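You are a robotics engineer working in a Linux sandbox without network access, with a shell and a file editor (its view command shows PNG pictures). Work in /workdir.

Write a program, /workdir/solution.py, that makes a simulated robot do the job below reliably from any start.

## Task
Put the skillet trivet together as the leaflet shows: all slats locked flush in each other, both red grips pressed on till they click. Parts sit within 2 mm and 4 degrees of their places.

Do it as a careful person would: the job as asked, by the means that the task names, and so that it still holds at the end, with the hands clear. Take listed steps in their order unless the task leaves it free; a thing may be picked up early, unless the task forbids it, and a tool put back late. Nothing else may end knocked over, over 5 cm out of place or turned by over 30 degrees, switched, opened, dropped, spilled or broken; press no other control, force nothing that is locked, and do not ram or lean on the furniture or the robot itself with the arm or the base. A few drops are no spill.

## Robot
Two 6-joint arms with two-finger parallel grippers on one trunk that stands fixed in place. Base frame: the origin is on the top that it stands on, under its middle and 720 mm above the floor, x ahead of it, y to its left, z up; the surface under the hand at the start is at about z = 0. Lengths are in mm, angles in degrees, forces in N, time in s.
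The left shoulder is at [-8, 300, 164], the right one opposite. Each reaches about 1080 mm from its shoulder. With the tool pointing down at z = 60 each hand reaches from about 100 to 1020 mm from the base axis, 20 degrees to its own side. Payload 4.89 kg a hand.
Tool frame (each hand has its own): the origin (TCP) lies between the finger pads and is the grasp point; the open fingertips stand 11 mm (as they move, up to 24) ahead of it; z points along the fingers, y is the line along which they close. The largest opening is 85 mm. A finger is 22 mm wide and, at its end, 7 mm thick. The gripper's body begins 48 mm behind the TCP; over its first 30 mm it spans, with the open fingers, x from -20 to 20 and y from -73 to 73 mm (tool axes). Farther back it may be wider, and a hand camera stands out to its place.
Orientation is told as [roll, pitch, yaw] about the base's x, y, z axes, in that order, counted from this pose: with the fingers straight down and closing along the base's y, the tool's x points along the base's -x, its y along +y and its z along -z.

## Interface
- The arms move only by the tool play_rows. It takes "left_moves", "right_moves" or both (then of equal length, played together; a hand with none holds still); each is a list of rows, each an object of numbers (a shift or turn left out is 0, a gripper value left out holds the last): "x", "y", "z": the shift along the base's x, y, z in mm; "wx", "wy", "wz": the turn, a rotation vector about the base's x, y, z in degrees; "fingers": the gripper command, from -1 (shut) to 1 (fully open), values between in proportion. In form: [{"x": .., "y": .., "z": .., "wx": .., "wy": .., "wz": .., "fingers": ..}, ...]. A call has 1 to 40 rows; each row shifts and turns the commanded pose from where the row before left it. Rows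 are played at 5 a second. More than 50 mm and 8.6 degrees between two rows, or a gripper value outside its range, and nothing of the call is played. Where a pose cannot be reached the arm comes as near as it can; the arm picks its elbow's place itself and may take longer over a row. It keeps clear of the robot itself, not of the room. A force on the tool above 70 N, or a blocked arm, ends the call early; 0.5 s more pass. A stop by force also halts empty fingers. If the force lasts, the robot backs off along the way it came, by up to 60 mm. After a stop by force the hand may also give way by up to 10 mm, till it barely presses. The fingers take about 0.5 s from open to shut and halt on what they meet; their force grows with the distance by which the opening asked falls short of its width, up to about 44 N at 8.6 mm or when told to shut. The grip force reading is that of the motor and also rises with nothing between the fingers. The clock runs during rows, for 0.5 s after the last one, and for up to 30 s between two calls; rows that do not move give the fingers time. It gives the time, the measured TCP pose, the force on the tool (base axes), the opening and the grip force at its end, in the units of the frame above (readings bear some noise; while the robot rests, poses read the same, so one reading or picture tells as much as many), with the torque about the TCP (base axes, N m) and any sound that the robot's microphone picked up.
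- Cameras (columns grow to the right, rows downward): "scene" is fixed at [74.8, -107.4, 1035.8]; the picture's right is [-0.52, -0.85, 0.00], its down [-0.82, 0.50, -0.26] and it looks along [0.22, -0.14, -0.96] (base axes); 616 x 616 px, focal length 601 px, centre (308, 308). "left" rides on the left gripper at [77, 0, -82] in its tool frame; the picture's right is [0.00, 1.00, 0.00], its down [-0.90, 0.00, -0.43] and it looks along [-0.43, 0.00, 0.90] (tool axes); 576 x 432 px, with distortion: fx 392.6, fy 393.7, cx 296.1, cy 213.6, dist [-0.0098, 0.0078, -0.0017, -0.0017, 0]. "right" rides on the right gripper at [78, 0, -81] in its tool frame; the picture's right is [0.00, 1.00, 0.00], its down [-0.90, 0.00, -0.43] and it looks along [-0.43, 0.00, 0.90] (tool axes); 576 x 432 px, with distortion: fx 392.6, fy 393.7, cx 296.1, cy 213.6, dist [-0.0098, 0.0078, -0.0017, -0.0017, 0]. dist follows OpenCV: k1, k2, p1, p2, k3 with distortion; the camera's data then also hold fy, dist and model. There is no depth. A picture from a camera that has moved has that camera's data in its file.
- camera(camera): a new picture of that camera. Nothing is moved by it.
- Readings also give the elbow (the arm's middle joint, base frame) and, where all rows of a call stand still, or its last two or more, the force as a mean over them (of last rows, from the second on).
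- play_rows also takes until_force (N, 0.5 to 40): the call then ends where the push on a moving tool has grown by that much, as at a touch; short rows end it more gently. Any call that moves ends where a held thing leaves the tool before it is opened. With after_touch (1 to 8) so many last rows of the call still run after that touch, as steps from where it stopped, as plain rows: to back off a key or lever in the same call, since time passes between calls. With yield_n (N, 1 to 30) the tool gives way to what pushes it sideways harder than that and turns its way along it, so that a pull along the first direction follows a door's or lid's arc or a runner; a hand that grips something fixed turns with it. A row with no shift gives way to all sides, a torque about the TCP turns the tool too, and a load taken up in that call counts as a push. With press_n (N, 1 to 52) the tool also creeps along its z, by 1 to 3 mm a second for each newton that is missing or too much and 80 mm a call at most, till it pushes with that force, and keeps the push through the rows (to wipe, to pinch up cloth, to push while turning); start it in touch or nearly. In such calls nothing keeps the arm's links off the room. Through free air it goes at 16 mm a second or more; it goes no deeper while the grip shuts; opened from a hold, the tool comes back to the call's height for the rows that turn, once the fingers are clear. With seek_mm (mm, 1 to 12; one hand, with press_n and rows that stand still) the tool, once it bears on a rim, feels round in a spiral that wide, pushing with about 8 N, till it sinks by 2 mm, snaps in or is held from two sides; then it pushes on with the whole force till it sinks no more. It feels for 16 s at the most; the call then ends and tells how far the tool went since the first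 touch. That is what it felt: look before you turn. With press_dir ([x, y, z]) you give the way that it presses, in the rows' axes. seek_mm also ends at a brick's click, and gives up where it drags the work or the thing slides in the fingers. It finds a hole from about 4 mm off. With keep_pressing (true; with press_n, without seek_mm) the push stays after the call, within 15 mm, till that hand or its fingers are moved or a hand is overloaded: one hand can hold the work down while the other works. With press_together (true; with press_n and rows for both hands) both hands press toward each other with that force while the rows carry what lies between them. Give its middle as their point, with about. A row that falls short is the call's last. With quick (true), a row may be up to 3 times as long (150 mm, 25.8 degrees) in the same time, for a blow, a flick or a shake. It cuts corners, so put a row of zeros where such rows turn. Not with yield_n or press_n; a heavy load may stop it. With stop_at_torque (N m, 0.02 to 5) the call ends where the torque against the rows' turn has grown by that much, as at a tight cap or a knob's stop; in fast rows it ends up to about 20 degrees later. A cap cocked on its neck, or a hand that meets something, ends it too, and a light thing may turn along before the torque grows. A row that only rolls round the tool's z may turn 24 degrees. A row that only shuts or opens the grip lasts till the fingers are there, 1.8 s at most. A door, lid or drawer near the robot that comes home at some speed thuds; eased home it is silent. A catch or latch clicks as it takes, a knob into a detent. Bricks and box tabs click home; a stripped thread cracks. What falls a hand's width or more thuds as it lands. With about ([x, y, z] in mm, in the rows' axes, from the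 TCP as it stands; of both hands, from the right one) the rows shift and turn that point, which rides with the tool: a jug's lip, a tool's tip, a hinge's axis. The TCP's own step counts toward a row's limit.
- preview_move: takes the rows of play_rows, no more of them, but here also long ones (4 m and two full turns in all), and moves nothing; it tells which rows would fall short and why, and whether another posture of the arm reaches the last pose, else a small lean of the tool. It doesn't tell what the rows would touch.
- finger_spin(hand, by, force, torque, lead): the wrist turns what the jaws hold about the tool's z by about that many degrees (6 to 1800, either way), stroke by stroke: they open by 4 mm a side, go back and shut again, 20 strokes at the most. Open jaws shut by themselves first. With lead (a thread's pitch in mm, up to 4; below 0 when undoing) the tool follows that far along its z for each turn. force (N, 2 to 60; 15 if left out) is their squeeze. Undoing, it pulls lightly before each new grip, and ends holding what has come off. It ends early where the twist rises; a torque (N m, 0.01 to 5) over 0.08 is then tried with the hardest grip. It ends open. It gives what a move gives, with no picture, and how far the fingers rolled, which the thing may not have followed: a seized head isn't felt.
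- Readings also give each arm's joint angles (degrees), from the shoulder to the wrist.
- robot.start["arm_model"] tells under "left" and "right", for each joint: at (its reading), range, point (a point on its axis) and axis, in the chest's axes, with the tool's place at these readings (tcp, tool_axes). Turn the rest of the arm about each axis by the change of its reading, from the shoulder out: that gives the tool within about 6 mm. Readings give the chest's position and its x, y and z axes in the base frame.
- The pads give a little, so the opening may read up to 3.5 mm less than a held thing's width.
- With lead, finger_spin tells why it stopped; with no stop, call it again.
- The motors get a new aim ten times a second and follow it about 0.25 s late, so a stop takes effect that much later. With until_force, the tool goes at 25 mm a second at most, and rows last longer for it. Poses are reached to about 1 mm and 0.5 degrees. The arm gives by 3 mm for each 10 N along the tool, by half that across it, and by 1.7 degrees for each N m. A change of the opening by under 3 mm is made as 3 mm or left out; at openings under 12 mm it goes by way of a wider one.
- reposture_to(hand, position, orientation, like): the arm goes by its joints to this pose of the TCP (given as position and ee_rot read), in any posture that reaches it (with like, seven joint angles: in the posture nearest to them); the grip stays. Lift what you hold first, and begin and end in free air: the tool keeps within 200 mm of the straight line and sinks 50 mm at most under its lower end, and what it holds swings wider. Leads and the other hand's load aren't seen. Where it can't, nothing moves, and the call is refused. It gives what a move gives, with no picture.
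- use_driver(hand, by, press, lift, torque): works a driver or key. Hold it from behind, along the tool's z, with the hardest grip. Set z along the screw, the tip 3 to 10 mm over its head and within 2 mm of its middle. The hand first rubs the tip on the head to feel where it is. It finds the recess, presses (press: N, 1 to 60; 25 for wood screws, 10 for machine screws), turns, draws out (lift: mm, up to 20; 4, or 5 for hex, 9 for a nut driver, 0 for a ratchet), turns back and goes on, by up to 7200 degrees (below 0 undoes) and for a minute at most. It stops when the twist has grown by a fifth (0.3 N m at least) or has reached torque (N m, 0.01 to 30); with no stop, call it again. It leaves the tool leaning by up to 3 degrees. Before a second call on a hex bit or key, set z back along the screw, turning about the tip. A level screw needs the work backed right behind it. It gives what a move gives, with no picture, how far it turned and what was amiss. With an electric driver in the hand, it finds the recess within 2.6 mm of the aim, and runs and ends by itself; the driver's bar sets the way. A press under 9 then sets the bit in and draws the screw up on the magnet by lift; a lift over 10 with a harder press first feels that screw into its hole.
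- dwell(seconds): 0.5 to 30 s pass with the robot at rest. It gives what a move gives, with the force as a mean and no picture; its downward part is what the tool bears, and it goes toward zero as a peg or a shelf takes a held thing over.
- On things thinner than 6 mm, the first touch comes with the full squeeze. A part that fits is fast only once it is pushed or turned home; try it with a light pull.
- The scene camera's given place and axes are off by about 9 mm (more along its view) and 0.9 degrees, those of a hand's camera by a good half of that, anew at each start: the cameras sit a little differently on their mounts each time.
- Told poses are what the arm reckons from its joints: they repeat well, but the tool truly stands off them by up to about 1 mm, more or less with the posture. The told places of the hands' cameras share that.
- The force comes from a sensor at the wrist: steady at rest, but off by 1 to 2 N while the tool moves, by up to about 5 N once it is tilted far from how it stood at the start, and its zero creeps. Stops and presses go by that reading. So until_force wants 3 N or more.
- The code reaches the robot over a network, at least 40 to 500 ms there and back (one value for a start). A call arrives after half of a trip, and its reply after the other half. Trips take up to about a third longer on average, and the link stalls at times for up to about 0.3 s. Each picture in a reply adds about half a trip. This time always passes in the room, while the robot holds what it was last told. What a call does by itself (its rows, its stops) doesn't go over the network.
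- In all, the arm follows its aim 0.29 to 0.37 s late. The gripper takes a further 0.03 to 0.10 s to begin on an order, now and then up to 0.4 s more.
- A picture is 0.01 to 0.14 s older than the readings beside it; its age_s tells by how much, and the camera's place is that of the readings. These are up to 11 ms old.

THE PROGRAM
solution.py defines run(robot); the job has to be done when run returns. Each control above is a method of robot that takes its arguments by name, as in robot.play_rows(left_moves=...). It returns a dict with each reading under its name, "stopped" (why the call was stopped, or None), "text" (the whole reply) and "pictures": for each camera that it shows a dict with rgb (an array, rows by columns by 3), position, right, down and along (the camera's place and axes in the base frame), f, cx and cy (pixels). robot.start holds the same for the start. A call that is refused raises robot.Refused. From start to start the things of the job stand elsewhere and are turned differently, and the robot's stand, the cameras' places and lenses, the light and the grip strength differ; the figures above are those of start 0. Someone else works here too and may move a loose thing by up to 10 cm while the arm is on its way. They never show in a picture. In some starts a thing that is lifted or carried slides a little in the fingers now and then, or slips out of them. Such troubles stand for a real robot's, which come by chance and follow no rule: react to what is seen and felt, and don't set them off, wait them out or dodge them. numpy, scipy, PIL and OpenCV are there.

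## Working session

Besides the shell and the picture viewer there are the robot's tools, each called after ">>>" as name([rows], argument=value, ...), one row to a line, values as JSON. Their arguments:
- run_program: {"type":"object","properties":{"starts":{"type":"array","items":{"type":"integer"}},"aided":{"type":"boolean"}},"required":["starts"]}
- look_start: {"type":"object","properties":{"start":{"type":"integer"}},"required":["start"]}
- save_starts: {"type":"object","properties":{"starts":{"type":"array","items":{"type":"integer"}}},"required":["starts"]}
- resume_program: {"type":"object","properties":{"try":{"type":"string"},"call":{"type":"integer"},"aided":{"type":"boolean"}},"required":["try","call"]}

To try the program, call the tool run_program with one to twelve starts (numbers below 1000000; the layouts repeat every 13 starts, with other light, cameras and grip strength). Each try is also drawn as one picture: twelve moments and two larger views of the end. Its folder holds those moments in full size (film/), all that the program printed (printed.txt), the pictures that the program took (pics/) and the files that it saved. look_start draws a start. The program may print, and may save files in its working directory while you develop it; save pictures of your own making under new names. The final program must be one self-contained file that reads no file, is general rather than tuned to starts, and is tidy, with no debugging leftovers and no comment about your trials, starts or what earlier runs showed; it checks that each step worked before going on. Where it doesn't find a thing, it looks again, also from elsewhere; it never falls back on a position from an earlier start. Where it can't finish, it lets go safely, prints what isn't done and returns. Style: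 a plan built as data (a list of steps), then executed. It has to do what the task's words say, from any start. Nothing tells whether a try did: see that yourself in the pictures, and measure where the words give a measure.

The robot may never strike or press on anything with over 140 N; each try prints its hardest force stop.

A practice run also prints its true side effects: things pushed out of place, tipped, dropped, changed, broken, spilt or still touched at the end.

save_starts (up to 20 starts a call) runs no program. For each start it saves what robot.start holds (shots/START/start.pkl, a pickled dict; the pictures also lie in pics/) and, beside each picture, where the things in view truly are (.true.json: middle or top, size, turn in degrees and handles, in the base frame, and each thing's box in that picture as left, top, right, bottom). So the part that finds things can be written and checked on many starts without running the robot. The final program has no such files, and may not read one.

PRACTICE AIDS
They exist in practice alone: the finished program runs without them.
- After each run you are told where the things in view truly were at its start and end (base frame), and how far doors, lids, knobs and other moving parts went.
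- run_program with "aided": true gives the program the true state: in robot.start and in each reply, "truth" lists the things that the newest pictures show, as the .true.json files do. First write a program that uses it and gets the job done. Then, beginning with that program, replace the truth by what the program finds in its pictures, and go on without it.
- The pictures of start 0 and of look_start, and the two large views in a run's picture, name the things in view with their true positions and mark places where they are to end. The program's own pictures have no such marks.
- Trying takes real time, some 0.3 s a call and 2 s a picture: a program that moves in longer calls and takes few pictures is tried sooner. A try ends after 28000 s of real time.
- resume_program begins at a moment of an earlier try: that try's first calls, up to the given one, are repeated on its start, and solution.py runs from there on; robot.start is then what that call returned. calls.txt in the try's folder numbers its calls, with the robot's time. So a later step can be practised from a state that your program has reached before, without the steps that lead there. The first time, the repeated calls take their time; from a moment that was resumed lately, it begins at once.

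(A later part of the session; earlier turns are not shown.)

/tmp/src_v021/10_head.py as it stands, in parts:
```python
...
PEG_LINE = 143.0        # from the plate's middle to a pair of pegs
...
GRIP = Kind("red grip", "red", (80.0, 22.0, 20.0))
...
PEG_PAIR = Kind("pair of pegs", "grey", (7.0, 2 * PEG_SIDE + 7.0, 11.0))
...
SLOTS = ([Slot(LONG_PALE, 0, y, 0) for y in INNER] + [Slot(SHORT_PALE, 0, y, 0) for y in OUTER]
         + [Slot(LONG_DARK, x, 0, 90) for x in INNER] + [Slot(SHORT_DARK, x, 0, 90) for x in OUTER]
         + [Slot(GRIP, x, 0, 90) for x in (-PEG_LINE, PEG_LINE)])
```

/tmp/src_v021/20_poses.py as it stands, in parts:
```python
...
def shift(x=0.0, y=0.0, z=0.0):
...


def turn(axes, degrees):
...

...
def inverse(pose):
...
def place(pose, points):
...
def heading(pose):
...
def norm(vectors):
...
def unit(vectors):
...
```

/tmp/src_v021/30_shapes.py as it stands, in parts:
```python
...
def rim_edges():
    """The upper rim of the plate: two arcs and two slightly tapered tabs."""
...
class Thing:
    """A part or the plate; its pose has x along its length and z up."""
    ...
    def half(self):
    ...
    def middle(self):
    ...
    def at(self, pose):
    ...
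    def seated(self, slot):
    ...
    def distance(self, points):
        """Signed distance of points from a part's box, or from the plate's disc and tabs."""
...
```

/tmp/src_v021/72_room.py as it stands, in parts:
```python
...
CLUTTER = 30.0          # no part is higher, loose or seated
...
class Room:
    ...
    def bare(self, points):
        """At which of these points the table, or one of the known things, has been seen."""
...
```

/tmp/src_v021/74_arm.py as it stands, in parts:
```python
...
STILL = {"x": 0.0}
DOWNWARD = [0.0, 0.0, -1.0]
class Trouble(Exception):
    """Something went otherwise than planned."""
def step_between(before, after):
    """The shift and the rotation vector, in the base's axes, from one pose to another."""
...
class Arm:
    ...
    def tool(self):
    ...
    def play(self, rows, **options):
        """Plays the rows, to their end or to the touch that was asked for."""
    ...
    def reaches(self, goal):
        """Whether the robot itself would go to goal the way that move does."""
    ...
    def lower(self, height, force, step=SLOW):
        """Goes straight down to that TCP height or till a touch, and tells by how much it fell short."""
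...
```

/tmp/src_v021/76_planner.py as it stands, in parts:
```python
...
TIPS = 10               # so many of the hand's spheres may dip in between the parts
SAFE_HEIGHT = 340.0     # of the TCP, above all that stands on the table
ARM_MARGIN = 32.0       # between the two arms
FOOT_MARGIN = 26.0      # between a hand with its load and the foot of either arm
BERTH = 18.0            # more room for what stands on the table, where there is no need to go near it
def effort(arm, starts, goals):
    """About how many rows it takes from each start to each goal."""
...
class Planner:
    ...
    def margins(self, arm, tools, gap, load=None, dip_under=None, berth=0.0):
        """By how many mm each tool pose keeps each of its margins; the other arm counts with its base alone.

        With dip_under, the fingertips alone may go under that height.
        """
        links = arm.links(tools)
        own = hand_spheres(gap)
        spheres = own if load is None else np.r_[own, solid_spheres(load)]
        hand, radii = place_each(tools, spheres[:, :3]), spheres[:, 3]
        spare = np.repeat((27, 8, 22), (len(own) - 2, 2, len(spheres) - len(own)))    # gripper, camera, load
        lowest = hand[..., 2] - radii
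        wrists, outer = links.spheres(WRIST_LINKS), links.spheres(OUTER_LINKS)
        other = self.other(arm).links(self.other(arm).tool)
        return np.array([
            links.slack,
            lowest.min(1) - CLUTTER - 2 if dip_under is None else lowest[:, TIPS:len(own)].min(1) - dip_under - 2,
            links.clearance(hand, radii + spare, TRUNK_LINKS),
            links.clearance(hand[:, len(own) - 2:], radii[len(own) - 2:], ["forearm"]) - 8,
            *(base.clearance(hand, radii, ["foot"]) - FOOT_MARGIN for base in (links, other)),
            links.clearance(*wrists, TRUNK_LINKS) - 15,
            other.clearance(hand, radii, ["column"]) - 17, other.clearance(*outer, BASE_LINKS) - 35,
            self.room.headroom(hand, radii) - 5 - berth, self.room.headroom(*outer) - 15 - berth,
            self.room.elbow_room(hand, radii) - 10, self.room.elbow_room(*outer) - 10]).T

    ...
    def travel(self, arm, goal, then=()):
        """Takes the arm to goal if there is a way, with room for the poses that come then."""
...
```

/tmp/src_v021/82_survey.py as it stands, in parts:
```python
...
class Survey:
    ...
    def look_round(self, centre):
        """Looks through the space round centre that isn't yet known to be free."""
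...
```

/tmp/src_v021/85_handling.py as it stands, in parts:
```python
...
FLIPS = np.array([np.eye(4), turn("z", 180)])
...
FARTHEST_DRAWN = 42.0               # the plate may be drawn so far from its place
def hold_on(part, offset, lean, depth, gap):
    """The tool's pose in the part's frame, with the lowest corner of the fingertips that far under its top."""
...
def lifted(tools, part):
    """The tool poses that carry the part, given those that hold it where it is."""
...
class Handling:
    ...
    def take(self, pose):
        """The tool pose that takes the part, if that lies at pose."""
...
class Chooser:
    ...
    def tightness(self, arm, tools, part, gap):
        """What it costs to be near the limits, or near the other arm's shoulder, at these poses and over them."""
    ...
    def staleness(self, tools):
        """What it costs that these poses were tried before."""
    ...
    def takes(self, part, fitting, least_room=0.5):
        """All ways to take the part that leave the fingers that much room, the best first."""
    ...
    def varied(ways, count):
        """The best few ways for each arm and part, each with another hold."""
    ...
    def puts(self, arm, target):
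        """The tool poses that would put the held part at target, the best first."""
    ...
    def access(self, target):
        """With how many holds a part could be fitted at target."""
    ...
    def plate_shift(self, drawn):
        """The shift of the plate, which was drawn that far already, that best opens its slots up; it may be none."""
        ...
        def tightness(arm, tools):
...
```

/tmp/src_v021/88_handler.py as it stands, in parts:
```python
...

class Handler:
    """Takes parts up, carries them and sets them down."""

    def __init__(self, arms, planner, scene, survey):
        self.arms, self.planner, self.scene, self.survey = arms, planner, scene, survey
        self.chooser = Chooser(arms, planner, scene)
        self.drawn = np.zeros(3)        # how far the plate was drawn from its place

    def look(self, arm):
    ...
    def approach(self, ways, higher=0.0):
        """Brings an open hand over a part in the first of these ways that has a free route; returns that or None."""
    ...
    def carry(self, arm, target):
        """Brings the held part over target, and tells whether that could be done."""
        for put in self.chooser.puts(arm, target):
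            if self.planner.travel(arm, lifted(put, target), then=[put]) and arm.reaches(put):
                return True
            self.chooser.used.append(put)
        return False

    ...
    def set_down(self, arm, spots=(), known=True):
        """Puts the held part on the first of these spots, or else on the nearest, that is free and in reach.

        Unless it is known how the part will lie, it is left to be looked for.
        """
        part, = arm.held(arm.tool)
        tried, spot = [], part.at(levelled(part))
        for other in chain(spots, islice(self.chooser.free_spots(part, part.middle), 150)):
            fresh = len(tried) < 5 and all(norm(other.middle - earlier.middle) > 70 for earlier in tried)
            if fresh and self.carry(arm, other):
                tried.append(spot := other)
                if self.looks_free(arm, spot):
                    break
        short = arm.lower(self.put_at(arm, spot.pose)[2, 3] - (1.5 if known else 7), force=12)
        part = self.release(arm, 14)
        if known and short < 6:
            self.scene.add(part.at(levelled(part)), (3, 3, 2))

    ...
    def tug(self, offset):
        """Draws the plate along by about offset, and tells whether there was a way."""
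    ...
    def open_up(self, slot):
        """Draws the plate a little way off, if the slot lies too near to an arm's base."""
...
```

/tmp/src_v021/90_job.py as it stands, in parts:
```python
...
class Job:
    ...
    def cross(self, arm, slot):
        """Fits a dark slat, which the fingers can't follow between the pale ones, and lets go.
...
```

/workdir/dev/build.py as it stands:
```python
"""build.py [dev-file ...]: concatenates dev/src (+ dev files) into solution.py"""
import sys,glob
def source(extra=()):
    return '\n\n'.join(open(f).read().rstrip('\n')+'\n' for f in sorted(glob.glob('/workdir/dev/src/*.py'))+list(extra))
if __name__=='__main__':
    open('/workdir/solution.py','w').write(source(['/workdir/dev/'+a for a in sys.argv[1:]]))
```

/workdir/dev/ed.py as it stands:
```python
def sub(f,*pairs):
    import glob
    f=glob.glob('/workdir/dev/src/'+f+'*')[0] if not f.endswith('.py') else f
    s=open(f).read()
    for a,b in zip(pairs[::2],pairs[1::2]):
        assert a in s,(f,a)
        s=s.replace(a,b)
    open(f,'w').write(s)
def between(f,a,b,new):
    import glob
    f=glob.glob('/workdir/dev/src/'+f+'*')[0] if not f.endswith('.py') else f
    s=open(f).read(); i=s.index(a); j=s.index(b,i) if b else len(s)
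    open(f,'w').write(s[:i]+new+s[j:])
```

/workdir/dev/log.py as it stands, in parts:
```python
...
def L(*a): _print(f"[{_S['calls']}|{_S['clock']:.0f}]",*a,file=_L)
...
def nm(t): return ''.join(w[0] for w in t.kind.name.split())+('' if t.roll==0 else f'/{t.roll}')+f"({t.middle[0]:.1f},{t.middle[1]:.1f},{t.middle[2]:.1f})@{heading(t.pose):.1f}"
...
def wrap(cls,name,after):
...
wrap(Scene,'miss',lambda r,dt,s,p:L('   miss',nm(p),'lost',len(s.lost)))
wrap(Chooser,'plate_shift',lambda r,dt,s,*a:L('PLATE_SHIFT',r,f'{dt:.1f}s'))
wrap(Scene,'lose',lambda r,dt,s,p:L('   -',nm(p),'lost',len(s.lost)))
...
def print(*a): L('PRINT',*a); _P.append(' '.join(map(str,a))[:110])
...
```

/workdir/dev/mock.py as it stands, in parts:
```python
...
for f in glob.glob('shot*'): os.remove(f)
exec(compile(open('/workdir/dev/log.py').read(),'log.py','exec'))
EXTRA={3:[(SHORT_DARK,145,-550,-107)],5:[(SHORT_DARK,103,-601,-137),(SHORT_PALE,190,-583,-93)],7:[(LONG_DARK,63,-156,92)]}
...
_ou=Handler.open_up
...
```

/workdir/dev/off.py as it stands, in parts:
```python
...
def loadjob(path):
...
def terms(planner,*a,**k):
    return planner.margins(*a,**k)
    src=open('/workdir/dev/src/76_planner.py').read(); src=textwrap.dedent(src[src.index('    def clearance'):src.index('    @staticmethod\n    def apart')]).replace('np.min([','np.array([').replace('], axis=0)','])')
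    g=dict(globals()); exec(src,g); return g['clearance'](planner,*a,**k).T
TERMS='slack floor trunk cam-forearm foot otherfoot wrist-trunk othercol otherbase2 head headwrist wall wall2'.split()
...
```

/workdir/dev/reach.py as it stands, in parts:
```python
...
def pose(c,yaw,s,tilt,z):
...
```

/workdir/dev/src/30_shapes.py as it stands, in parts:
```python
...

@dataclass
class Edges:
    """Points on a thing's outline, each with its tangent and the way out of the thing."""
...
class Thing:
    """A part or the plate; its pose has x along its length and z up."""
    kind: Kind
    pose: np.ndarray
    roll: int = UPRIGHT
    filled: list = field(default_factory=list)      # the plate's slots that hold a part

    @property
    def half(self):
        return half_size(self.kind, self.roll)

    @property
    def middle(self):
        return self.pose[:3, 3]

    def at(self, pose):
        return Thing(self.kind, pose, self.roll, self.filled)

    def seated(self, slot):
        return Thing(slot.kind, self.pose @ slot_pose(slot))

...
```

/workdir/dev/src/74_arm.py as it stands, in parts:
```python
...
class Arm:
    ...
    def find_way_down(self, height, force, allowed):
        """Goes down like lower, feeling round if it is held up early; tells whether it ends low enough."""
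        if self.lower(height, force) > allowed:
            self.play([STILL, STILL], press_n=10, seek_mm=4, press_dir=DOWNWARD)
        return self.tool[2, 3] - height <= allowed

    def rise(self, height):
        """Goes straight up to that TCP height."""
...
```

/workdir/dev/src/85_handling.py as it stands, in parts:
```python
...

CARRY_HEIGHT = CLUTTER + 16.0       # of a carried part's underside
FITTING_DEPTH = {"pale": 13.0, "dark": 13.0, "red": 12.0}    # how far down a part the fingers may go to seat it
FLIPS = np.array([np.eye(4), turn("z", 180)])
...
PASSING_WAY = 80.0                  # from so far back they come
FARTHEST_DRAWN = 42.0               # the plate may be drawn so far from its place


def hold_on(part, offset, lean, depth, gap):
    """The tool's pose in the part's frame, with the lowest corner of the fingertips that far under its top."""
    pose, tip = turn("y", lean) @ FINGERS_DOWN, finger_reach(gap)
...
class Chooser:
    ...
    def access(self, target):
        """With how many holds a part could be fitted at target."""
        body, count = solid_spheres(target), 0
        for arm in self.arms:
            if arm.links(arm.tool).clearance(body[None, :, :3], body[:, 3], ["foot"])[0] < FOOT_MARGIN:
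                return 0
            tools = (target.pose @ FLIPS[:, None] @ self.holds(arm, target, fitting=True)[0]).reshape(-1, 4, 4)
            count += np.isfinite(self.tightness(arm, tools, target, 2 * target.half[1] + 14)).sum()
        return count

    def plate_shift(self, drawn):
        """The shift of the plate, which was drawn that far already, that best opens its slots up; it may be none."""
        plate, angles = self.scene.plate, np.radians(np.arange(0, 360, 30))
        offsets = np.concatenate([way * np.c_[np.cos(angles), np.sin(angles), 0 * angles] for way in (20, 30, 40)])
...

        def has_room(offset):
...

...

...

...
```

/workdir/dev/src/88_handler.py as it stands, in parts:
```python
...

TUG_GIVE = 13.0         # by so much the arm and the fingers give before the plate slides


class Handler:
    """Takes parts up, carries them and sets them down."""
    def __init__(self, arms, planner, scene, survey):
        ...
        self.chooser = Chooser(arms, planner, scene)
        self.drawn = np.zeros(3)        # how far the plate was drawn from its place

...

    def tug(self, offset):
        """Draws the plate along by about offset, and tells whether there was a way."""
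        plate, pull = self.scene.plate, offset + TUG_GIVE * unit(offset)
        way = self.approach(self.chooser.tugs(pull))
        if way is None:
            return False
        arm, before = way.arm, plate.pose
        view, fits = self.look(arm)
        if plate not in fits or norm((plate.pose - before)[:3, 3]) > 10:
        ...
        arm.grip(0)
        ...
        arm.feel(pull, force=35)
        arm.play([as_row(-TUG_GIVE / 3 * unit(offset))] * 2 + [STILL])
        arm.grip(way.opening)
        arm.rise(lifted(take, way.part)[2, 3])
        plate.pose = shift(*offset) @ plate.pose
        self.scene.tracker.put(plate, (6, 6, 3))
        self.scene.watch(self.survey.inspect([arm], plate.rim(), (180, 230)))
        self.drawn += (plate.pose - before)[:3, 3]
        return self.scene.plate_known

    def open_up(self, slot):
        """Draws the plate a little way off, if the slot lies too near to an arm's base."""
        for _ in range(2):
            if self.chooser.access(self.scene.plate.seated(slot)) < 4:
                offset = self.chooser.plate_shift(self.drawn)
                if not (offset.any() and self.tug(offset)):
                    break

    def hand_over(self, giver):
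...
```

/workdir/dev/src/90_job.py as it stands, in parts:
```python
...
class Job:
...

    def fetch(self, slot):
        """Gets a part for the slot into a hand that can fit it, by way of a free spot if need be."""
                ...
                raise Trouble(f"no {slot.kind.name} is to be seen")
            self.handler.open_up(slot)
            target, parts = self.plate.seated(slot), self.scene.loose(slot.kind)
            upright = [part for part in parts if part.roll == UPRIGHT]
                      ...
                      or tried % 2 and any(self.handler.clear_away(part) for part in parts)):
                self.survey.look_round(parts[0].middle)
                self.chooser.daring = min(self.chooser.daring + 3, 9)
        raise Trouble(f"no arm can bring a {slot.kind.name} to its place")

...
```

View /tmp/a.png

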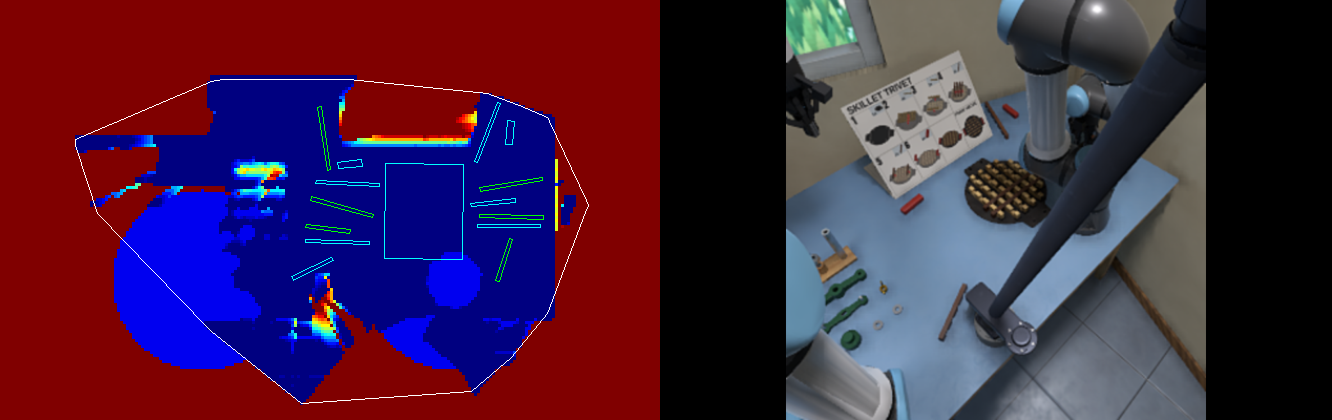

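```bash
cd /workdir; cat > /tmp/e.py <<'E'
exec(open('/workdir/dev/ed.py').read())
# carry height
sub('76','''SAFE_HEIGHT = 340.0     # of the TCP, above all that stands on the table
''','''SAFE_HEIGHT = 340.0     # of the TCP, above all that stands on the table
CARRY_HEIGHT = 58.0     # of a carried part's underside, which leaves it room to sag in the fingers
''','''        lowest = hand[..., 2] - radii
''','''        lowest = hand[..., 2] - radii
        floor = np.repeat((CLUTTER + 2, CARRY_HEIGHT - 10), (len(own), len(spheres) - len(own)))
''','''            lowest.min(1) - CLUTTER - 2 if dip_under''','''            (lowest - floor).min(1) if dip_under''')
sub('85','''CARRY_HEIGHT = CLUTTER + 16.0       # of a carried part's underside
''','','''FARTHEST_DRAWN = 42.0               # the plate may be drawn so far from its place
''','''FARTHEST_DRAWN = 42.0               # the plate may be drawn so far from its place
FARTHEST_TURNED = 18.0              # and be turned by so many degrees
PIVOT = 83.0                        # drawn sideways by a tab, it turns about a point this far beyond its middle
TUG_GIVE = 13.0                     # by so much the arm and the fingers give before it slides
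''','''@dataclass
class Handling:''','''def drawn(plate, handle, pull):
    """The plate once it has been drawn along pull by the handle on one of its tabs."""
    axis = unit((handle.middle - plate.middle) * (1, 1, 0))
    pivot = plate.middle - PIVOT * axis
    swing = turn("z", np.degrees(np.cross(axis, pull)[2] / (PEG_LINE + PIVOT)))
    return plate.at(shift(*(pivot + pull @ axis * axis)) @ swing @ shift(*-pivot) @ plate.pose)


@dataclass
class Handling:''','''["foot"])[0] < FOOT_MARGIN:''','''["foot"])[0] < FOOT_MARGIN - 8:''')
between('85','    def plate_shift','    @staticmethod\n    def patch','''    def openness(self, plate):
        """How well the hands could get at the empty slots of the plate as it would lie."""
        return sum(np.sqrt(min(self.access(plate.seated(slot)), 10)) for slot in SLOTS if slot not in plate.filled)

    def has_room(self, plate):
        """Whether nothing is in the way of the plate as it would lie."""
        rim = place(plate.pose, rim_edges().points + 10 * rim_edges().outward)
        front = rim[self.scene.plate.distance(rim) > 14]
        return self.scene.room.bare(front).all() and all((part.distance(front) > 3).all() for part in self.scene.parts)

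    def pulls(self, handle, so_far):
        """Pulls at the handle that open the slots up, each with its gain, for a plate that was moved so far already."""
        plate, angles = self.scene.plate, np.radians(heading(self.scene.plate.pose) + np.arange(0, 360, 30))
        ways, before = np.c_[np.cos(angles), np.sin(angles), 0 * angles], self.openness(plate)
        for pull in np.concatenate([length * ways for length in (12, 20, 30, 40)]):
            there = drawn(plate, handle, pull)
            moved = so_far + step_between(plate.pose, there.pose)
            if (norm(moved[:3]) < FARTHEST_DRAWN and abs(moved[5]) < FARTHEST_TURNED
                    and self.has_room(there) and self.has_room(drawn(plate, handle, pull / 2))):
                gain = self.openness(there) - before - norm(pull) / 100
                if gain > 0:
                    yield pull, gain

    def tugs(self, so_far):
        """Ways to draw the plate by a pair of its pegs, or by the grip on them, so that its slots open up."""
        plate, ways, leans = self.scene.plate, [], np.array([0, 15, -15])
        for slot in [slot for slot in SLOTS if slot.kind == GRIP]:
            handle = plate.seated(slot if slot in plate.filled else replace(slot, kind=PEG_PAIR, yaw=0))
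            width = round(2 * handle.half[1])
            grasps = (FLIPS[:, None] @ [hold_on(handle, 0, lean, 8, width) for lean in leans]).reshape(-1, 4, 4)
            tools = handle.pose @ grasps
            for (pull, gain), arm in product(self.pulls(handle, so_far), self.arms):
                ends, there = shift(*(pull + TUG_GIVE * unit(pull))) @ tools, drawn(plate, handle, pull)
                costs = (np.tile(np.abs(leans), 2) + 0.1 * effort(arm, arm.tool, tools)[0] + self.staleness(tools)
                         + sum(self.tightness(arm, poses, handle, width + 14) for poses in (tools, ends)) - 40 * gain)
                ways += [Handling(costs[k], arm, handle, grasps[k], np.eye(4), width + 14, there, ends[k])
                         for k in np.flatnonzero(np.isfinite(costs))]
        return sorted(ways, key=lambda way: way.cost)

''')
sub('88','''TUG_GIVE = 13.0         # by so much the arm and the fingers give before the plate slides


class''','''class''','''        self.drawn = np.zeros(3)        # how far the plate was drawn from its place''','''        self.moved = np.zeros(6)        # by how much the plate was drawn and turned from its place''',
'''    def tug(self, offset):
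        """Draws the plate along by about offset, and tells whether there was a way."""
        plate, pull = self.scene.plate, offset + TUG_GIVE * unit(offset)
        way = self.approach(self.chooser.tugs(pull))
        if way is None:
            return False
        arm, before = way.arm, plate.pose
''','''    def tug(self):
        """Draws the plate a little way off to open its slots up, and tells whether there was a way."""
        way = self.approach(self.chooser.tugs(self.moved))
        if way is None:
            return False
        arm, plate, before = way.arm, self.scene.plate, self.scene.plate.pose
        pull = (way.put - way.take(way.part.pose))[:3, 3]
''','''unit(offset))] * 2''','''unit(pull))] * 2''','''        plate.pose = shift(*offset) @ plate.pose
''','''        plate.pose = way.target.pose
''','''        self.drawn += (plate.pose - before)[:3, 3]
''','''        self.moved += step_between(before, plate.pose)
''','''        """Draws the plate a little way off, if the slot lies too near to an arm's base."""
        for _ in range(2):
            if self.chooser.access(self.scene.plate.seated(slot)) < 4:
                offset = self.chooser.plate_shift(self.drawn)
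                if not (offset.any() and self.tug(offset)):
                    break
''','''        """Shifts the plate if the slot lies too near to an arm's base, and tells whether a hand can get to it."""
        for _ in range(2):
            if self.chooser.access(self.scene.plate.seated(slot)) >= 4 or not self.tug():
                break
        return self.chooser.access(self.scene.plate.seated(slot)) > 0
''')
sub('90','''    def fetch(self, slot):''','''    def look_closer(self, thing):
        """Learns more of the room round a thing that no hand gets to, and lets the hands go a little nearer."""
        self.survey.look_round(thing.middle)
        self.chooser.daring = min(self.chooser.daring + 3, 9)

    def fetch(self, slot):''','''            self.handler.open_up(slot)
''','''            if not self.handler.open_up(slot):
                self.look_closer(self.plate.seated(slot))
                continue
''','''                self.survey.look_round(parts[0].middle)
                self.chooser.daring = min(self.chooser.daring + 3, 9)
''','''                self.look_closer(parts[0])
''')
sub('74','''            self.play([STILL, STILL], press_n=10, seek_mm=4, press_dir=DOWNWARD)
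''','''            self.play([STILL, STILL], press_n=10, seek_mm=4, press_dir=DOWNWARD)
        if self.tool[2, 3] - height > allowed:
            self.lower(height, force)
''')
sub('dev/log.py',"""wrap(Chooser,'plate_shift',lambda r,dt,s,*a:L('PLATE_SHIFT',r,f'{dt:.1f}s'))""","""wrap(Chooser,'tugs',lambda r,dt,s,*a:L('TUGS',len(r),[(w.arm.hand,round(w.cost),nm(w.target)) for w in r[:2]],f'{dt:.1f}s'))""")
E
python3 /tmp/e.py; grep -n "CARRY_HEIGHT" dev/src/*.py | cut -c1-170
cat > /tmp/t1.py <<'E'
exec(open('/workdir/dev/off.py').read())
for run in '021_start47 020_start34 019_start21 021_start52 020_start26 019_start13'.split():
    j=loadjob(f'/workdir/runs/{run}/survey.pkl')
    j.scene.parts=[p for p in j.scene.parts if p.kind==GRIP]
    j.plate.filled[:]=SLOTS[:12]
    P=j.plate
    print(run,P.middle,round(heading(P.pose)),[j.chooser.access(P.seated(s)) for s in SLOTS[-2:]])
    t=time.time(); ways=j.chooser.tugs(np.zeros(6)); print(len(ways),round(time.time()-t,1),'s')
    for w in j.chooser.varied(ways,4)[:4]:
        print('  ',w.arm.hand,round(w.cost),w.part.middle.round(),(w.put-w.take(w.part.pose))[:2,3].round(),w.target.middle.round(),round(heading(w.target.pose)),[j.chooser.access(w.target.seated(s)) for s in SLOTS[-2:]])
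E
OMP_NUM_THREADS=1 python3 /tmp/t1.py
```

```text
dev/src/76_planner.py:5:CARRY_HEIGHT = 58.0     # of a carried part's underside, which leaves it room to sag in the fingers
dev/src/76_planner.py:39:        floor = np.repeat((CLUTTER + 2, CARRY_HEIGHT - 10), (len(own), len(spheres) - len(own)))
dev/src/85_handling.py:33:    return shift(z=CARRY_HEIGHT - part.corners()[:, 2].min()) @ tools
dev/src/88_handler.py:83:        arm.rise(arm.tool[2, 3] + CARRY_HEIGHT + 2 - lowest_tip(arm.tool, arm.gap))
dev/src/88_handler.py:237:            if arm.load is None and arm.gap > 3 and lowest_tip(arm.tool, arm.gap) < CARRY_HEIGHT:
dev/src/88_handler.py:240:            arm.rise(arm.tool[2, 3] - lowest + CARRY_HEIGHT + (40 if arm.load is None else 15))
021_start47 [ 287.42 -319.9     4.  ] -1 [np.int64(3), np.int64(20)]
21 1.8 s
   right -22 [ 430. -322.   13.] [ 12. -22.] [ 293. -324.    4.] -3 [np.int64(6), np.int64(19)]
   left -6 [ 430. -322.   13.] [ 12. -22.] [ 293. -324.    4.] -3 [np.int64(6), np.int64(19)]
   right 1 [ 430. -322.   13.] [ 12. -22.] [ 293. -324.    4.] -3 [np.int64(6), np.int64(19)]
   left 10 [ 430. -322.   13.] [ -1. -53.] [ 286. -335.    4.] -11 [np.int64(7), np.int64(23)]
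020_start34 [ 287.03 -320.04    4.  ] -1 [np.int64(3), np.int64(24)]
38 2.2 s
   right -30 [ 430. -322.   13.] [ 21. -37.] [ 301. -330.    4.] -7 [np.int64(8), np.int64(12)]
   left -14 [ 430. -322.   13.] [ 21. -37.] [ 301. -330.    4.] -7 [np.int64(8), np.int64(12)]
   right -7 [ 430. -322.   13.] [ 21. -37.] [ 301. -330.    4.] -7 [np.int64(8), np.int64(12)]
   left 13 [ 430. -322.   13.] [ -1. -53.] [ 286. -335.    4.] -11 [np.int64(6), np.int64(22)]
019_start21 [ 287.71 -320.28    4.  ] -1 [np.int64(3), np.int64(29)]
84 2.5 s
   right -44 [ 431. -322.   13.] [37. 21.] [ 314. -315.    4.] 3 [np.int64(10), np.int64(19)]
   left -27 [ 431. -322.   13.] [37. 21.] [ 314. -315.    4.] 3 [np.int64(10), np.int64(19)]
   right -22 [ 431. -322.   13.] [37. 21.] [ 314. -315.    4.] 3 [np.int64(10), np.int64(19)]
   left -21 [ 431. -322.   13.] [ 26. -46.] [ 307. -333.    4.] -9 [np.int64(9), np.int64(24)]
021_start52 [ 311.4  -294.72    4.  ] 11 [np.int64(3), np.int64(36)]
102 2.7 s
   right -51 [ 452. -267.   13.] [  5. -25.] [ 312. -299.    4.] 8 [np.int64(11), np.int64(32)]
   left -50 [ 452. -267.   13.] [  5. -25.] [ 312. -299.    4.] 8 [np.int64(11), np.int64(32)]
   left -35 [ 452. -267.   13.] [  5. -25.] [ 312. -299.    4.] 8 [np.int64(11), np.int64(32)]
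   right -33 [ 452. -267.   13.] [24. -8.] [ 322. -295.    4.] 10 [np.int64(11), np.int64(10)]
020_start26 [ 311.01 -294.93    4.  ] 11 [np.int64(2), np.int64(34)]
102 3.3 s
   right -64 [ 451. -267.   13.] [  5. -25.] [ 312. -299.    4.] 8 [np.int64(11), np.int64(32)]
   left -62 [ 451. -267.   13.] [  5. -25.] [ 312. -299.    4.] 8 [np.int64(11), np.int64(32)]
   left -47 [ 451. -267.   13.] [  5. -25.] [ 312. -299.    4.] 8 [np.int64(11), np.int64(32)]
   right -46 [ 451. -267.   13.] [24. -8.] [ 322. -295.    4.] 10 [np.int64(11), np.int64(10)]
019_start13 [ 311.52 -295.07    4.  ] 11 [np.int64(3), np.int64(38)]
118 3.0 s
   left -51 [ 452. -267.   13.] [  5. -25.] [ 312. -299.    4.] 8 [np.int64(11), np.int64(38)]
   right -51 [ 452. -267.   13.] [  5. -25.] [ 312. -299.    4.] 8 [np.int64(11), np.int64(38)]
   left -36 [ 452. -267.   13.] [  5. -25.] [ 312. -299.    4.] 8 [np.int64(11), np.int64(38)]
   right -32 [ 452. -267.   13.] [24. -8.] [ 322. -295.    4.] 10 [np.int64(11), np.int64(18)]
```

```bash
cd /workdir; cat > /tmp/t1.py <<'E'
exec(open('/workdir/dev/off.py').read())
for run in '021_start47 021_start52'.split():
    j=loadjob(f'/workdir/runs/{run}/survey.pkl'); j.plate.filled[:]=SLOTS[:12]; P=j.plate
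    h=P.seated(SLOTS[-1]); ax=P.pose[:3,0]; sd=P.pose[:3,1]
    print(run)
    for a in (0,10,20,30):
        print(a,[(s,*[int(j.chooser.access(drawn(P,h,a*ax+s*sd).seated(k))) for k in SLOTS[-2:]]) for s in (-45,-30,-20,-10,0,10,20,30)])
import os
for d in sorted(glob.glob('/workdir/runs/02[01]_start*'),key=lambda d:int(d.split('start')[1])%13):
    j=loadjob(d+'/survey.pkl'); out=[]
    for H in (46.,58.):
        CARRY_HEIGHT=H
        acc=[int(j.chooser.access(j.plate.seated(s))) for s in SLOTS]
        tk=[len(j.chooser.takes(p,True)) for p in j.scene.parts]
        tk2=[len(j.chooser.takes(p,False)) for p,n in zip(j.scene.parts,tk) if n<3]
        out.append((sorted(acc)[:3],sorted(tk)[:4],sorted(tk2)))
    print(int(d.split('start')[1])%13,d[-11:],out[0],'|',out[1] if out[1]!=out[0] else 'same')
E
OMP_NUM_THREADS=1 python3 /tmp/t1.py
```

```text
021_start47
0 [(-45, 8, 21), (-30, 5, 22), (-20, 4, 20), (-10, 3, 20), (0, 3, 20), (10, 2, 20), (20, 2, 21), (30, 1, 23)]
10 [(-45, 9, 16), (-30, 8, 12), (-20, 8, 9), (-10, 6, 5), (0, 5, 0), (10, 5, 1), (20, 4, 8), (30, 4, 13)]
20 [(-45, 10, 4), (-30, 10, 0), (-20, 11, 0), (-10, 10, 0), (0, 9, 0), (10, 8, 0), (20, 8, 0), (30, 8, 0)]
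30 [(-45, 15, 0), (-30, 13, 0), (-20, 15, 0), (-10, 14, 0), (0, 12, 0), (10, 11, 0), (20, 11, 0), (30, 10, 0)]
021_start52
0 [(-45, 14, 32), (-30, 14, 36), (-20, 13, 32), (-10, 9, 32), (0, 3, 36), (10, 2, 36), (20, 1, 38), (30, 1, 39)]
10 [(-45, 17, 0), (-30, 16, 0), (-20, 16, 2), (-10, 14, 8), (0, 6, 16), (10, 6, 24), (20, 5, 26), (30, 4, 32)]
20 [(-45, 19, 0), (-30, 19, 0), (-20, 19, 0), (-10, 18, 0), (0, 10, 0), (10, 10, 4), (20, 10, 10), (30, 10, 16)]
30 [(-45, 20, 0), (-30, 20, 0), (-20, 20, 0), (-10, 20, 0), (0, 15, 0), (10, 10, 0), (20, 10, 2), (30, 10, 4)]
0 020_start26 ([2, 19, 22], [0, 2, 6, 8], [38, 69]) | ([2, 19, 21], [0, 2, 6, 8], [40, 69])
0 021_start52 ([3, 19, 22], [0, 0, 3, 7], [43, 183]) | ([3, 19, 21], [0, 0, 3, 7], [43, 181])
1 021_start40 ([11, 17, 18], [2, 3, 4, 5], [54]) | ([11, 17, 17], [2, 3, 4, 5], [54])
1 020_start14 ([9, 19, 20], [1, 3, 4, 5], [115]) | ([9, 19, 19], [1, 3, 4, 5], [113])
2 020_start28 ([21, 24, 25], [0, 4, 7, 7], [56]) | ([20, 24, 24], [0, 4, 7, 7], [56])
2 021_start54 ([21, 24, 25], [0, 3, 4, 6], [53]) | ([21, 24, 24], [0, 3, 4, 6], [53])
3 020_start16 ([11, 18, 20], [0, 5, 6, 8], [42]) | ([11, 18, 19], [0, 5, 6, 7], [41])
4 021_start43 ([20, 23, 27], [1, 9, 10, 12], [72]) | ([20, 21, 23], [1, 9, 10, 12], [72])
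4 020_start30 ([20, 23, 27], [0, 8, 9, 10], [16]) | ([20, 21, 24], [0, 8, 9, 10], [14])
5 020_start31 ([12, 21, 22], [0, 1, 2, 3], [39, 65, 103]) | ([12, 21, 22], [0, 1, 2, 3], [39, 65, 101])
6 021_start45 ([11, 23, 24], [0, 0, 3, 4], [12, 74]) | same
6 021_start58 ([11, 20, 20], [0, 0, 2, 4], [0, 4, 22]) | ([11, 19, 19], [0, 0, 2, 4], [0, 4, 23])
6 020_start32 ([11, 21, 22], [0, 0, 3, 4], [0, 10]) | same
6 021_start32 ([11, 21, 22], [0, 0, 3, 4], [12, 78]) | same
7 020_start33 ([20, 23, 23], [3, 5, 8, 9], []) | ([20, 21, 23], [3, 5, 8, 9], [])
8 021_start47 ([3, 20, 20], [0, 1, 1, 4], [61, 95, 131]) | ([3, 20, 20], [0, 1, 1, 4], [61, 95, 128])
8 020_start34 ([3, 20, 21], [1, 1, 2, 4], [83, 84, 212]) | ([3, 20, 21], [1, 1, 2, 4], [83, 83, 206])
9 020_start35 ([8, 8, 9], [2, 2, 3, 3], [17, 58]) | same
9 021_start48 ([8, 8, 12], [0, 2, 3, 4], [23, 53]) | same
10 020_start36 ([22, 27, 28], [0, 0, 2, 7], [70, 107, 130]) | ([22, 25, 25], [0, 0, 2, 7], [68, 105, 130])
10 021_start49 ([27, 32, 32], [0, 0, 0, 4], [71, 75, 100]) | ([27, 32, 32], [0, 0, 0, 4], [71, 72, 98])
11 020_start37 ([21, 21, 22], [0, 0, 8, 11], [56, 79]) | ([19, 21, 21], [0, 0, 8, 10], [56, 79])
11 021_start50 ([24, 25, 27], [0, 1, 5, 8], [30, 63]) | ([24, 25, 25], [0, 1, 5, 8], [30, 63])
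12 021_start38 ([22, 23, 25], [4, 5, 5, 9], []) | ([21, 23, 24], [4, 5, 5, 9], [])
```

```bash
cd /workdir; cat > /tmp/t2.py <<'E'
import glob,re,numpy as np
rows=[]
for f in sorted(glob.glob('/workdir/runs/0[12][901]_start*/log.txt')):
    if '/01' in f and '/019' not in f: continue
    held={}
    for l in open(f):
        m=re.match(r'\[(\d+)\|\d+\]\s+([lr]) (\d+)  (\[.*?\]) (\[.*?\]) F (\[.*?\]) gap ([\d.]+)',l)
        if m:
            p,r,F,g=eval(m[4]),eval(m[5]),eval(m[6]),float(m[7])
            if int(m[3])>=4 and 8<g<24.5 and p[2]>60:
                rows.append((np.linalg.norm(F[:2]),F[2],g,f.split('/')[-2],int(m[1]),r))
rows.sort(key=lambda r:-r[0]); print(len(rows))
for r in rows[:14]: print(round(r[0],1),*r[1:])
print('gap'); 
for r in [r for r in rows if 12.6<r[2]<21 or r[2]>22.7][:20]: print(round(r[0],1),*r[1:])
print('fz'); rows.sort(key=lambda r:-abs(r[1]))
for r in rows[:6]: print(round(r[0],1),*r[1:])
E
python3 /tmp/t2.py
```

```text
826
11.0 -0.4 14.8 021_start38 404 [-1.2, -0.3, 1.4]
7.3 -0.1 12.0 021_start38 460 [0.2, 0.0, -143.3]
4.6 1.1 20.0 021_start50 622 [-46.1, 10.8, -130.8]
3.4 -1.1 22.0 019_start17 260 [45.1, -0.2, 108.4]
2.9 4.2 22.1 019_start16 311 [44.7, 0.3, -4.7]
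2.9 -1.3 22.0 019_start17 262 [45.0, 0.4, 140.3]
2.7 -1.1 22.0 021_start50 587 [45.0, 0.1, -160.1]
2.7 -1.7 22.0 019_start17 265 [45.0, -0.2, 159.9]
2.7 3.3 22.1 019_start16 313 [45.0, 0.0, -0.1]
2.6 -1.1 22.0 020_start14 911 [-0.1, 0.2, 0.9]
2.5 -3.2 22.0 020_start35 583 [45.5, -0.3, -160.0]
2.5 -2.4 12.0 020_start35 468 [-45.3, 0.2, 5.4]
2.5 -0.6 22.0 021_start48 330 [45.1, 0.1, -160.1]
2.4 -0.5 12.1 020_start34 439 [0.2, -20.1, -90.6]
gap
11.0 -0.4 14.8 021_start38 404 [-1.2, -0.3, 1.4]
4.6 1.1 20.0 021_start50 622 [-46.1, 10.8, -130.8]
2.0 0.4 19.9 019_start21 968 [46.2, 10.3, -129.4]
1.7 -0.4 20.9 021_start48 391 [0.1, 0.1, -92.2]
1.5 -0.2 19.9 019_start21 949 [0.0, -0.2, -127.6]
1.4 0.4 20.8 019_start21 196 [-0.1, 23.6, -51.3]
1.3 -1.4 20.8 019_start21 193 [-0.2, 24.0, -3.6]
1.3 -0.3 20.8 021_start47 147 [0.0, 10.0, -91.0]
1.2 0.5 20.8 020_start30 153 [0.0, -0.2, -87.0]
1.2 0.4 20.8 020_start14 94 [0.3, -9.8, -89.6]
1.1 1.4 20.8 019_start21 181 [-0.1, 20.0, -91.3]
1.1 -0.1 20.8 019_start21 190 [0.1, 24.1, -21.3]
1.0 0.2 20.8 019_start17 221 [0.2, 0.2, -89.8]
0.9 -0.4 20.8 021_start43 248 [0.2, 0.1, -86.8]
0.9 0.1 23.5 019_start19 551 [-0.1, 0.0, -46.6]
0.9 -0.8 20.8 021_start38 194 [-0.1, 9.9, 89.9]
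0.9 0.7 20.8 019_start21 199 [0.3, 12.3, -45.6]
0.8 -0.4 20.8 021_start43 246 [0.0, -0.2, -28.7]
0.7 -0.8 23.6 021_start45 502 [0.5, -0.2, -179.9]
0.6 0.2 20.8 019_start17 223 [-0.1, -0.2, -85.8]
fz
2.2 13.8 12.0 021_start38 411 [-0.9, 0.0, 36.1]
2.9 4.2 22.1 019_start16 311 [44.7, 0.3, -4.7]
2.1 3.6 22.1 020_start16 496 [45.0, 0.1, 0.0]
2.7 3.3 22.1 019_start16 313 [45.0, 0.0, -0.1]
2.5 -3.2 22.0 020_start35 583 [45.5, -0.3, -160.0]
1.5 -2.7 12.0 019_start14 366 [-0.3, 20.0, 0.7]
```

```bash
cd /workdir; cat > /tmp/e.py <<'E'
exec(open('/workdir/dev/ed.py').read())
sub('85','''            there = drawn(plate, handle, pull)
            moved = so_far + step_between(plate.pose, there.pose)
            if (norm(moved[:3]) < FARTHEST_DRAWN and abs(moved[5]) < FARTHEST_TURNED
                    and self.has_room(there) and self.has_room(drawn(plate, handle, pull / 2))):
                gain = self.openness(there) - before - norm(pull) / 100
''','''            outcomes = [drawn(plate, handle, pull + error * unit(pull)) for error in (-4, 4)]
            moved = so_far + step_between(plate.pose, outcomes[-1].pose)
            if (norm(moved[:3]) < FARTHEST_DRAWN and abs(moved[5]) < FARTHEST_TURNED
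                    and all(map(self.has_room, outcomes + [drawn(plate, handle, pull / 2)]))):
                gain = min(map(self.openness, outcomes)) - before - norm(pull) / 100
''','(12, 20, 30, 40)','(12, 20, 30, 40)')
sub('74','''    @property
    def dropped(self):''','''    @property
    def force(self):
        return np.array(self.readings[self.hand + "_ft_force"])

    @property
    def dropped(self):''')
sub('88','''class Handler:''','''SAG = 25.0      # a carried part that has caught on something is taken to hang this much lower


class Handler:''','''        for put in self.chooser.puts(arm, target):
            if self.planner.travel(arm, lifted(put, target), then=[put]) and arm.reaches(put):
                return True
''','''        force = arm.force
        for put in self.chooser.puts(arm, target):
            if self.planner.travel(arm, lifted(put, target), then=[put]) and arm.reaches(put):
                if norm(arm.force - force) > 6:
                    arm.load = arm.load.at(inverse(arm.tool) @ shift(z=-SAG) @ arm.tool @ arm.load.pose)
                    raise Trouble(f"the {target.kind.name} has caught on something")
                return True
''','''(1.5 if known else 7), force=12)''','''(1.5 if known else 7 + SAG), force=12)''')
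E
python3 /tmp/e.py; head -8 dev/src/88_handler.py
cat > /tmp/t1.py <<'E'
exec(open('/workdir/dev/off.py').read())
for run in '021_start47 020_start34 019_start21 021_start52 020_start26 019_start13'.split():
    j=loadjob(f'/workdir/runs/{run}/survey.pkl')
    j.scene.parts=[p for p in j.scene.parts if p.kind==GRIP]
    j.plate.filled[:]=SLOTS[:12]
    P=j.plate
    print(run,P.middle,round(heading(P.pose)),[int(j.chooser.access(P.seated(s))) for s in SLOTS[-2:]])
    t=time.time(); ways=j.chooser.tugs(np.zeros(6)); print(len(ways),round(time.time()-t,1),'s')
    for w in j.chooser.varied(ways,4)[:2]:
        print('  ',w.arm.hand,round(w.cost),w.part.middle.round(),(w.put-w.take(w.part.pose))[:2,3].round(),w.target.middle.round(),round(heading(w.target.pose)),[int(j.chooser.access(w.target.seated(s))) for s in SLOTS[-2:]])
E
OMP_NUM_THREADS=1 python3 /tmp/t1.py; grep -n -i "tug\|plate" dev/mock.py | cut -c1-200
```

```text
# ---------------------------------------------------------------- moving loose parts

SAG = 25.0      # a carried part that has caught on something is taken to hang this much lower


class Handler:
    """Takes parts up, carries them and sets them down."""

021_start47 [ 287.42 -319.9     4.  ] -1 [3, 20]
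10 3.0 s
   right -4 [ 430. -322.   13.] [ 12. -22.] [ 293. -324.    4.] -3 [6, 19]
   left 12 [ 430. -322.   13.] [13. 22.] [ 293. -316.    4.] 2 [5, 20]
020_start34 [ 287.03 -320.04    4.  ] -1 [3, 24]
32 3.2 s
   right -23 [ 430. -322.   13.] [ 21. -37.] [ 301. -330.    4.] -7 [8, 12]
   left -7 [ 430. -322.   13.] [ 21. -37.] [ 301. -330.    4.] -7 [8, 12]
019_start21 [ 287.71 -320.28    4.  ] -1 [3, 29]
72 4.2 s
   right -27 [ 431. -322.   13.] [ 28. -17.] [ 305. -324.    4.] -3 [7, 24]
   left -15 [ 431. -322.   13.] [ 26. -46.] [ 307. -333.    4.] -9 [9, 24]
021_start52 [ 311.4  -294.72    4.  ] 11 [3, 36]
72 4.2 s
   right -48 [ 452. -267.   13.] [  6. -32.] [ 313. -302.    4.] 6 [13, 32]
   left -47 [ 452. -267.   13.] [  6. -32.] [ 313. -302.    4.] 6 [13, 32]
020_start26 [ 311.01 -294.93    4.  ] 11 [2, 34]
89 4.8 s
   right -61 [ 451. -267.   13.] [  6. -32.] [ 312. -302.    4.] 6 [13, 24]
   left -58 [ 451. -267.   13.] [  6. -32.] [ 312. -302.    4.] 6 [13, 24]
019_start13 [ 311.52 -295.07    4.  ] 11 [3, 38]
95 4.8 s
   right -47 [ 452. -267.   13.] [  6. -32.] [ 313. -302.    4.] 6 [13, 38]
   left -47 [ 452. -267.   13.] [  6. -32.] [ 313. -302.    4.] 6 [13, 38]
22:        s.plate=[t for t in s.things if t.kind==PLATE][0]; s.parts=[t for t in s.things if t is not s.plate]; c=s.plate.middle
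26:        s.tool={h:tool_of(s.start,h) for h in HANDS}; s.gap={h:85. for h in HANDS}; s.held={}; s.clock=0; s.seated={}; s.tug=None; s.moved=0
48:            poly(place(s.plate.pose,np.c_[130*np.cos(a),130*np.sin(a),0*a+z]),(72,68,66))
49:            poly(place(s.plate.pose,np.array([(-157.5,-43.7,z),(-120,-49,z),(120,-49,z),(157.5,-43.7,z),(157.5,43.7,z),(120,49,z),(-120,49,z),(-157.5,43.7,z)])),(72,68,66))
70:            q=s.plate.pose@slot_pose(k)
73:            q=s.plate.pose@slot_pose(k); o=(inverse(q)@t.pose)[:3,3]
78:        P=t.top()*(1,1,0); t.pose[2,3]+=max([0,8*(s.plate.distance(P).min()<0)]+[u.corners()[:,2].max() for u in s.parts if u is not t and u.distance(P+u.middle*(0,0,1)).min()<6]); L('MOCK put down
85:            P=lambda u:np.r_[u.top(),place(u.pose,rim_edges().points)] if u.kind==PLATE else u.top()
88:                for u,k in s.seated.items(): u.pose=s.plate.pose@slot_pose(k)
98:            if s.tug==h:
99:                for u in [s.plate,*s.seated]: u.pose=shift(*d[:2])@u.pose
101:                if h in s.held: t=s.held[h][0].at(T@s.held[h][1]); gap=t.corners()[:,2].min()-(8 if s.plate.distance(t.middle*(1,1,0))<1 else 0)
117:                if g>s.gap[h] and s.tug==h: s.tug=None; L('MOCK plate now',nm(s.plate))
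119:                    tip=place(inverse(s.plate.pose)@T,np.array([0,0,finger_reach(30)]))
120:                    if abs(abs(tip[0])-143)<5 and abs(tip[1])<5 and tip[2]<22 and s.gap[h]>30 and _S.get('tugging'): s.tug=h; s.gap[h]=57 if s.gap[h]>60 else 22; continue
129:    _S['tugging']=True
131:    finally: _S['tugging']=False
```

```bash
cd /workdir; sed -n '94,101p;120p;126,134p' dev/mock.py | cut -c1-240; cat dev/mocks.sh
```

```text
            d=np.array([r.get(a,0) for a in('x','y','z','wx','wy','wz')],float); s.clock+=.2
            if norm(d[:3])>50 or norm(d[3:])>8.6: raise s.Refused(f'row too long {d}')
            T=s.tool[h].copy(); T[:3,3]+=d[:3]; T[:3,:3]=twist_pose(d)[:3,:3]@T[:3,:3]; s.tool[h]=T
            if Linkage(SH[h],T[None]).slack[0]<-4: L('MOCK LIMIT',h,Linkage(SH[h],T[None]).angles)
            if s.tug==h:
                for u in [s.plate,*s.seated]: u.pose=shift(*d[:2])@u.pose
            if until_force and r.get('z',0)<-.01:
                if h in s.held: t=s.held[h][0].at(T@s.held[h][1]); gap=t.corners()[:,2].min()-(8 if s.plate.distance(t.middle*(1,1,0))<1 else 0)
                    if abs(abs(tip[0])-143)<5 and abs(tip[1])<5 and tip[2]<22 and s.gap[h]>30 and _S.get('tugging'): s.tug=h; s.gap[h]=57 if s.gap[h]>60 else 22; continue
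        return s.reply()
_ou=Handler.open_up
def ou(s,slot):
    _S['tugging']=True
    try: _ou(s,slot)
    finally: _S['tugging']=False
Handler.open_up=ou
m=Mock(); run(m); _print('RESULT',LAY,'seated',len(s:=m.seated),'clock',round(m.clock),'moved',m.moved)
#!/bin/bash
# mocks.sh "layouts" opts...
L="$1"; shift
echo $L | tr ' ' '\n' | xargs -P2 -I{} sh -c "timeout 280 python3 /workdir/dev/mock.py {} $* > /tmp/mock{}.out 2>&1"
for i in $L; do tail -n 40 /tmp/mock$i.out | cut -c1-130 | uniq -c | sed 's/^ *//' | grep -v "put together" | tail -${T:-6}; done
```

```bash
cd /workdir; python3 - <<'E'
exec(open('/workdir/dev/ed.py').read())
sub('dev/mock.py',"""                for u in [s.plate,*s.seated]: u.pose=shift(*d[:2])@u.pose
""","""                s.slack=getattr(s,'slack',np.zeros(3))+d[:3]*(1,1,0); ex=s.slack*max(0,1-12/(norm(s.slack)+1e-9)); s.slack=s.slack-ex
                D=drawn(s.plate,Thing(GRIP,T),ex).pose@inverse(s.plate.pose)
                for u in [s.plate,*s.seated]: u.pose=D@u.pose
""","s.tug=None; L('MOCK plate now'","s.tug=None; s.slack=np.zeros(3); L('MOCK plate now'","try: _ou(s,slot)","try: return _ou(s,slot)")
E
python3 dev/build.py log.py; T=8 dev/mocks.sh "8 0" slip=0.02 move=0.02; grep -h "TUGS\|MOCK plate" /tmp/mock*/log.txt 2>/dev/null | tail -8 | cut -c1-200
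```

```text
1 RESULT 8 seated 14 clock 1070 moved 1
1 RESULT 0 seated 14 clock 1658 moved 2
[1198|1514] TUGS 30 [('left', -40, 'p(294.8,-288.4,4.0)@4.4'), ('left', -37, 'p(294.8,-288.4,4.0)@4.4')] 5.0s
[1211|1537] MOCK plate now p(291.6,-287.1,4.0)@4.8
```

```bash
cd /workdir; rm -rf /tmp/src_v022; cp -r dev/src /tmp/src_v022
```

```text
(no output)
```

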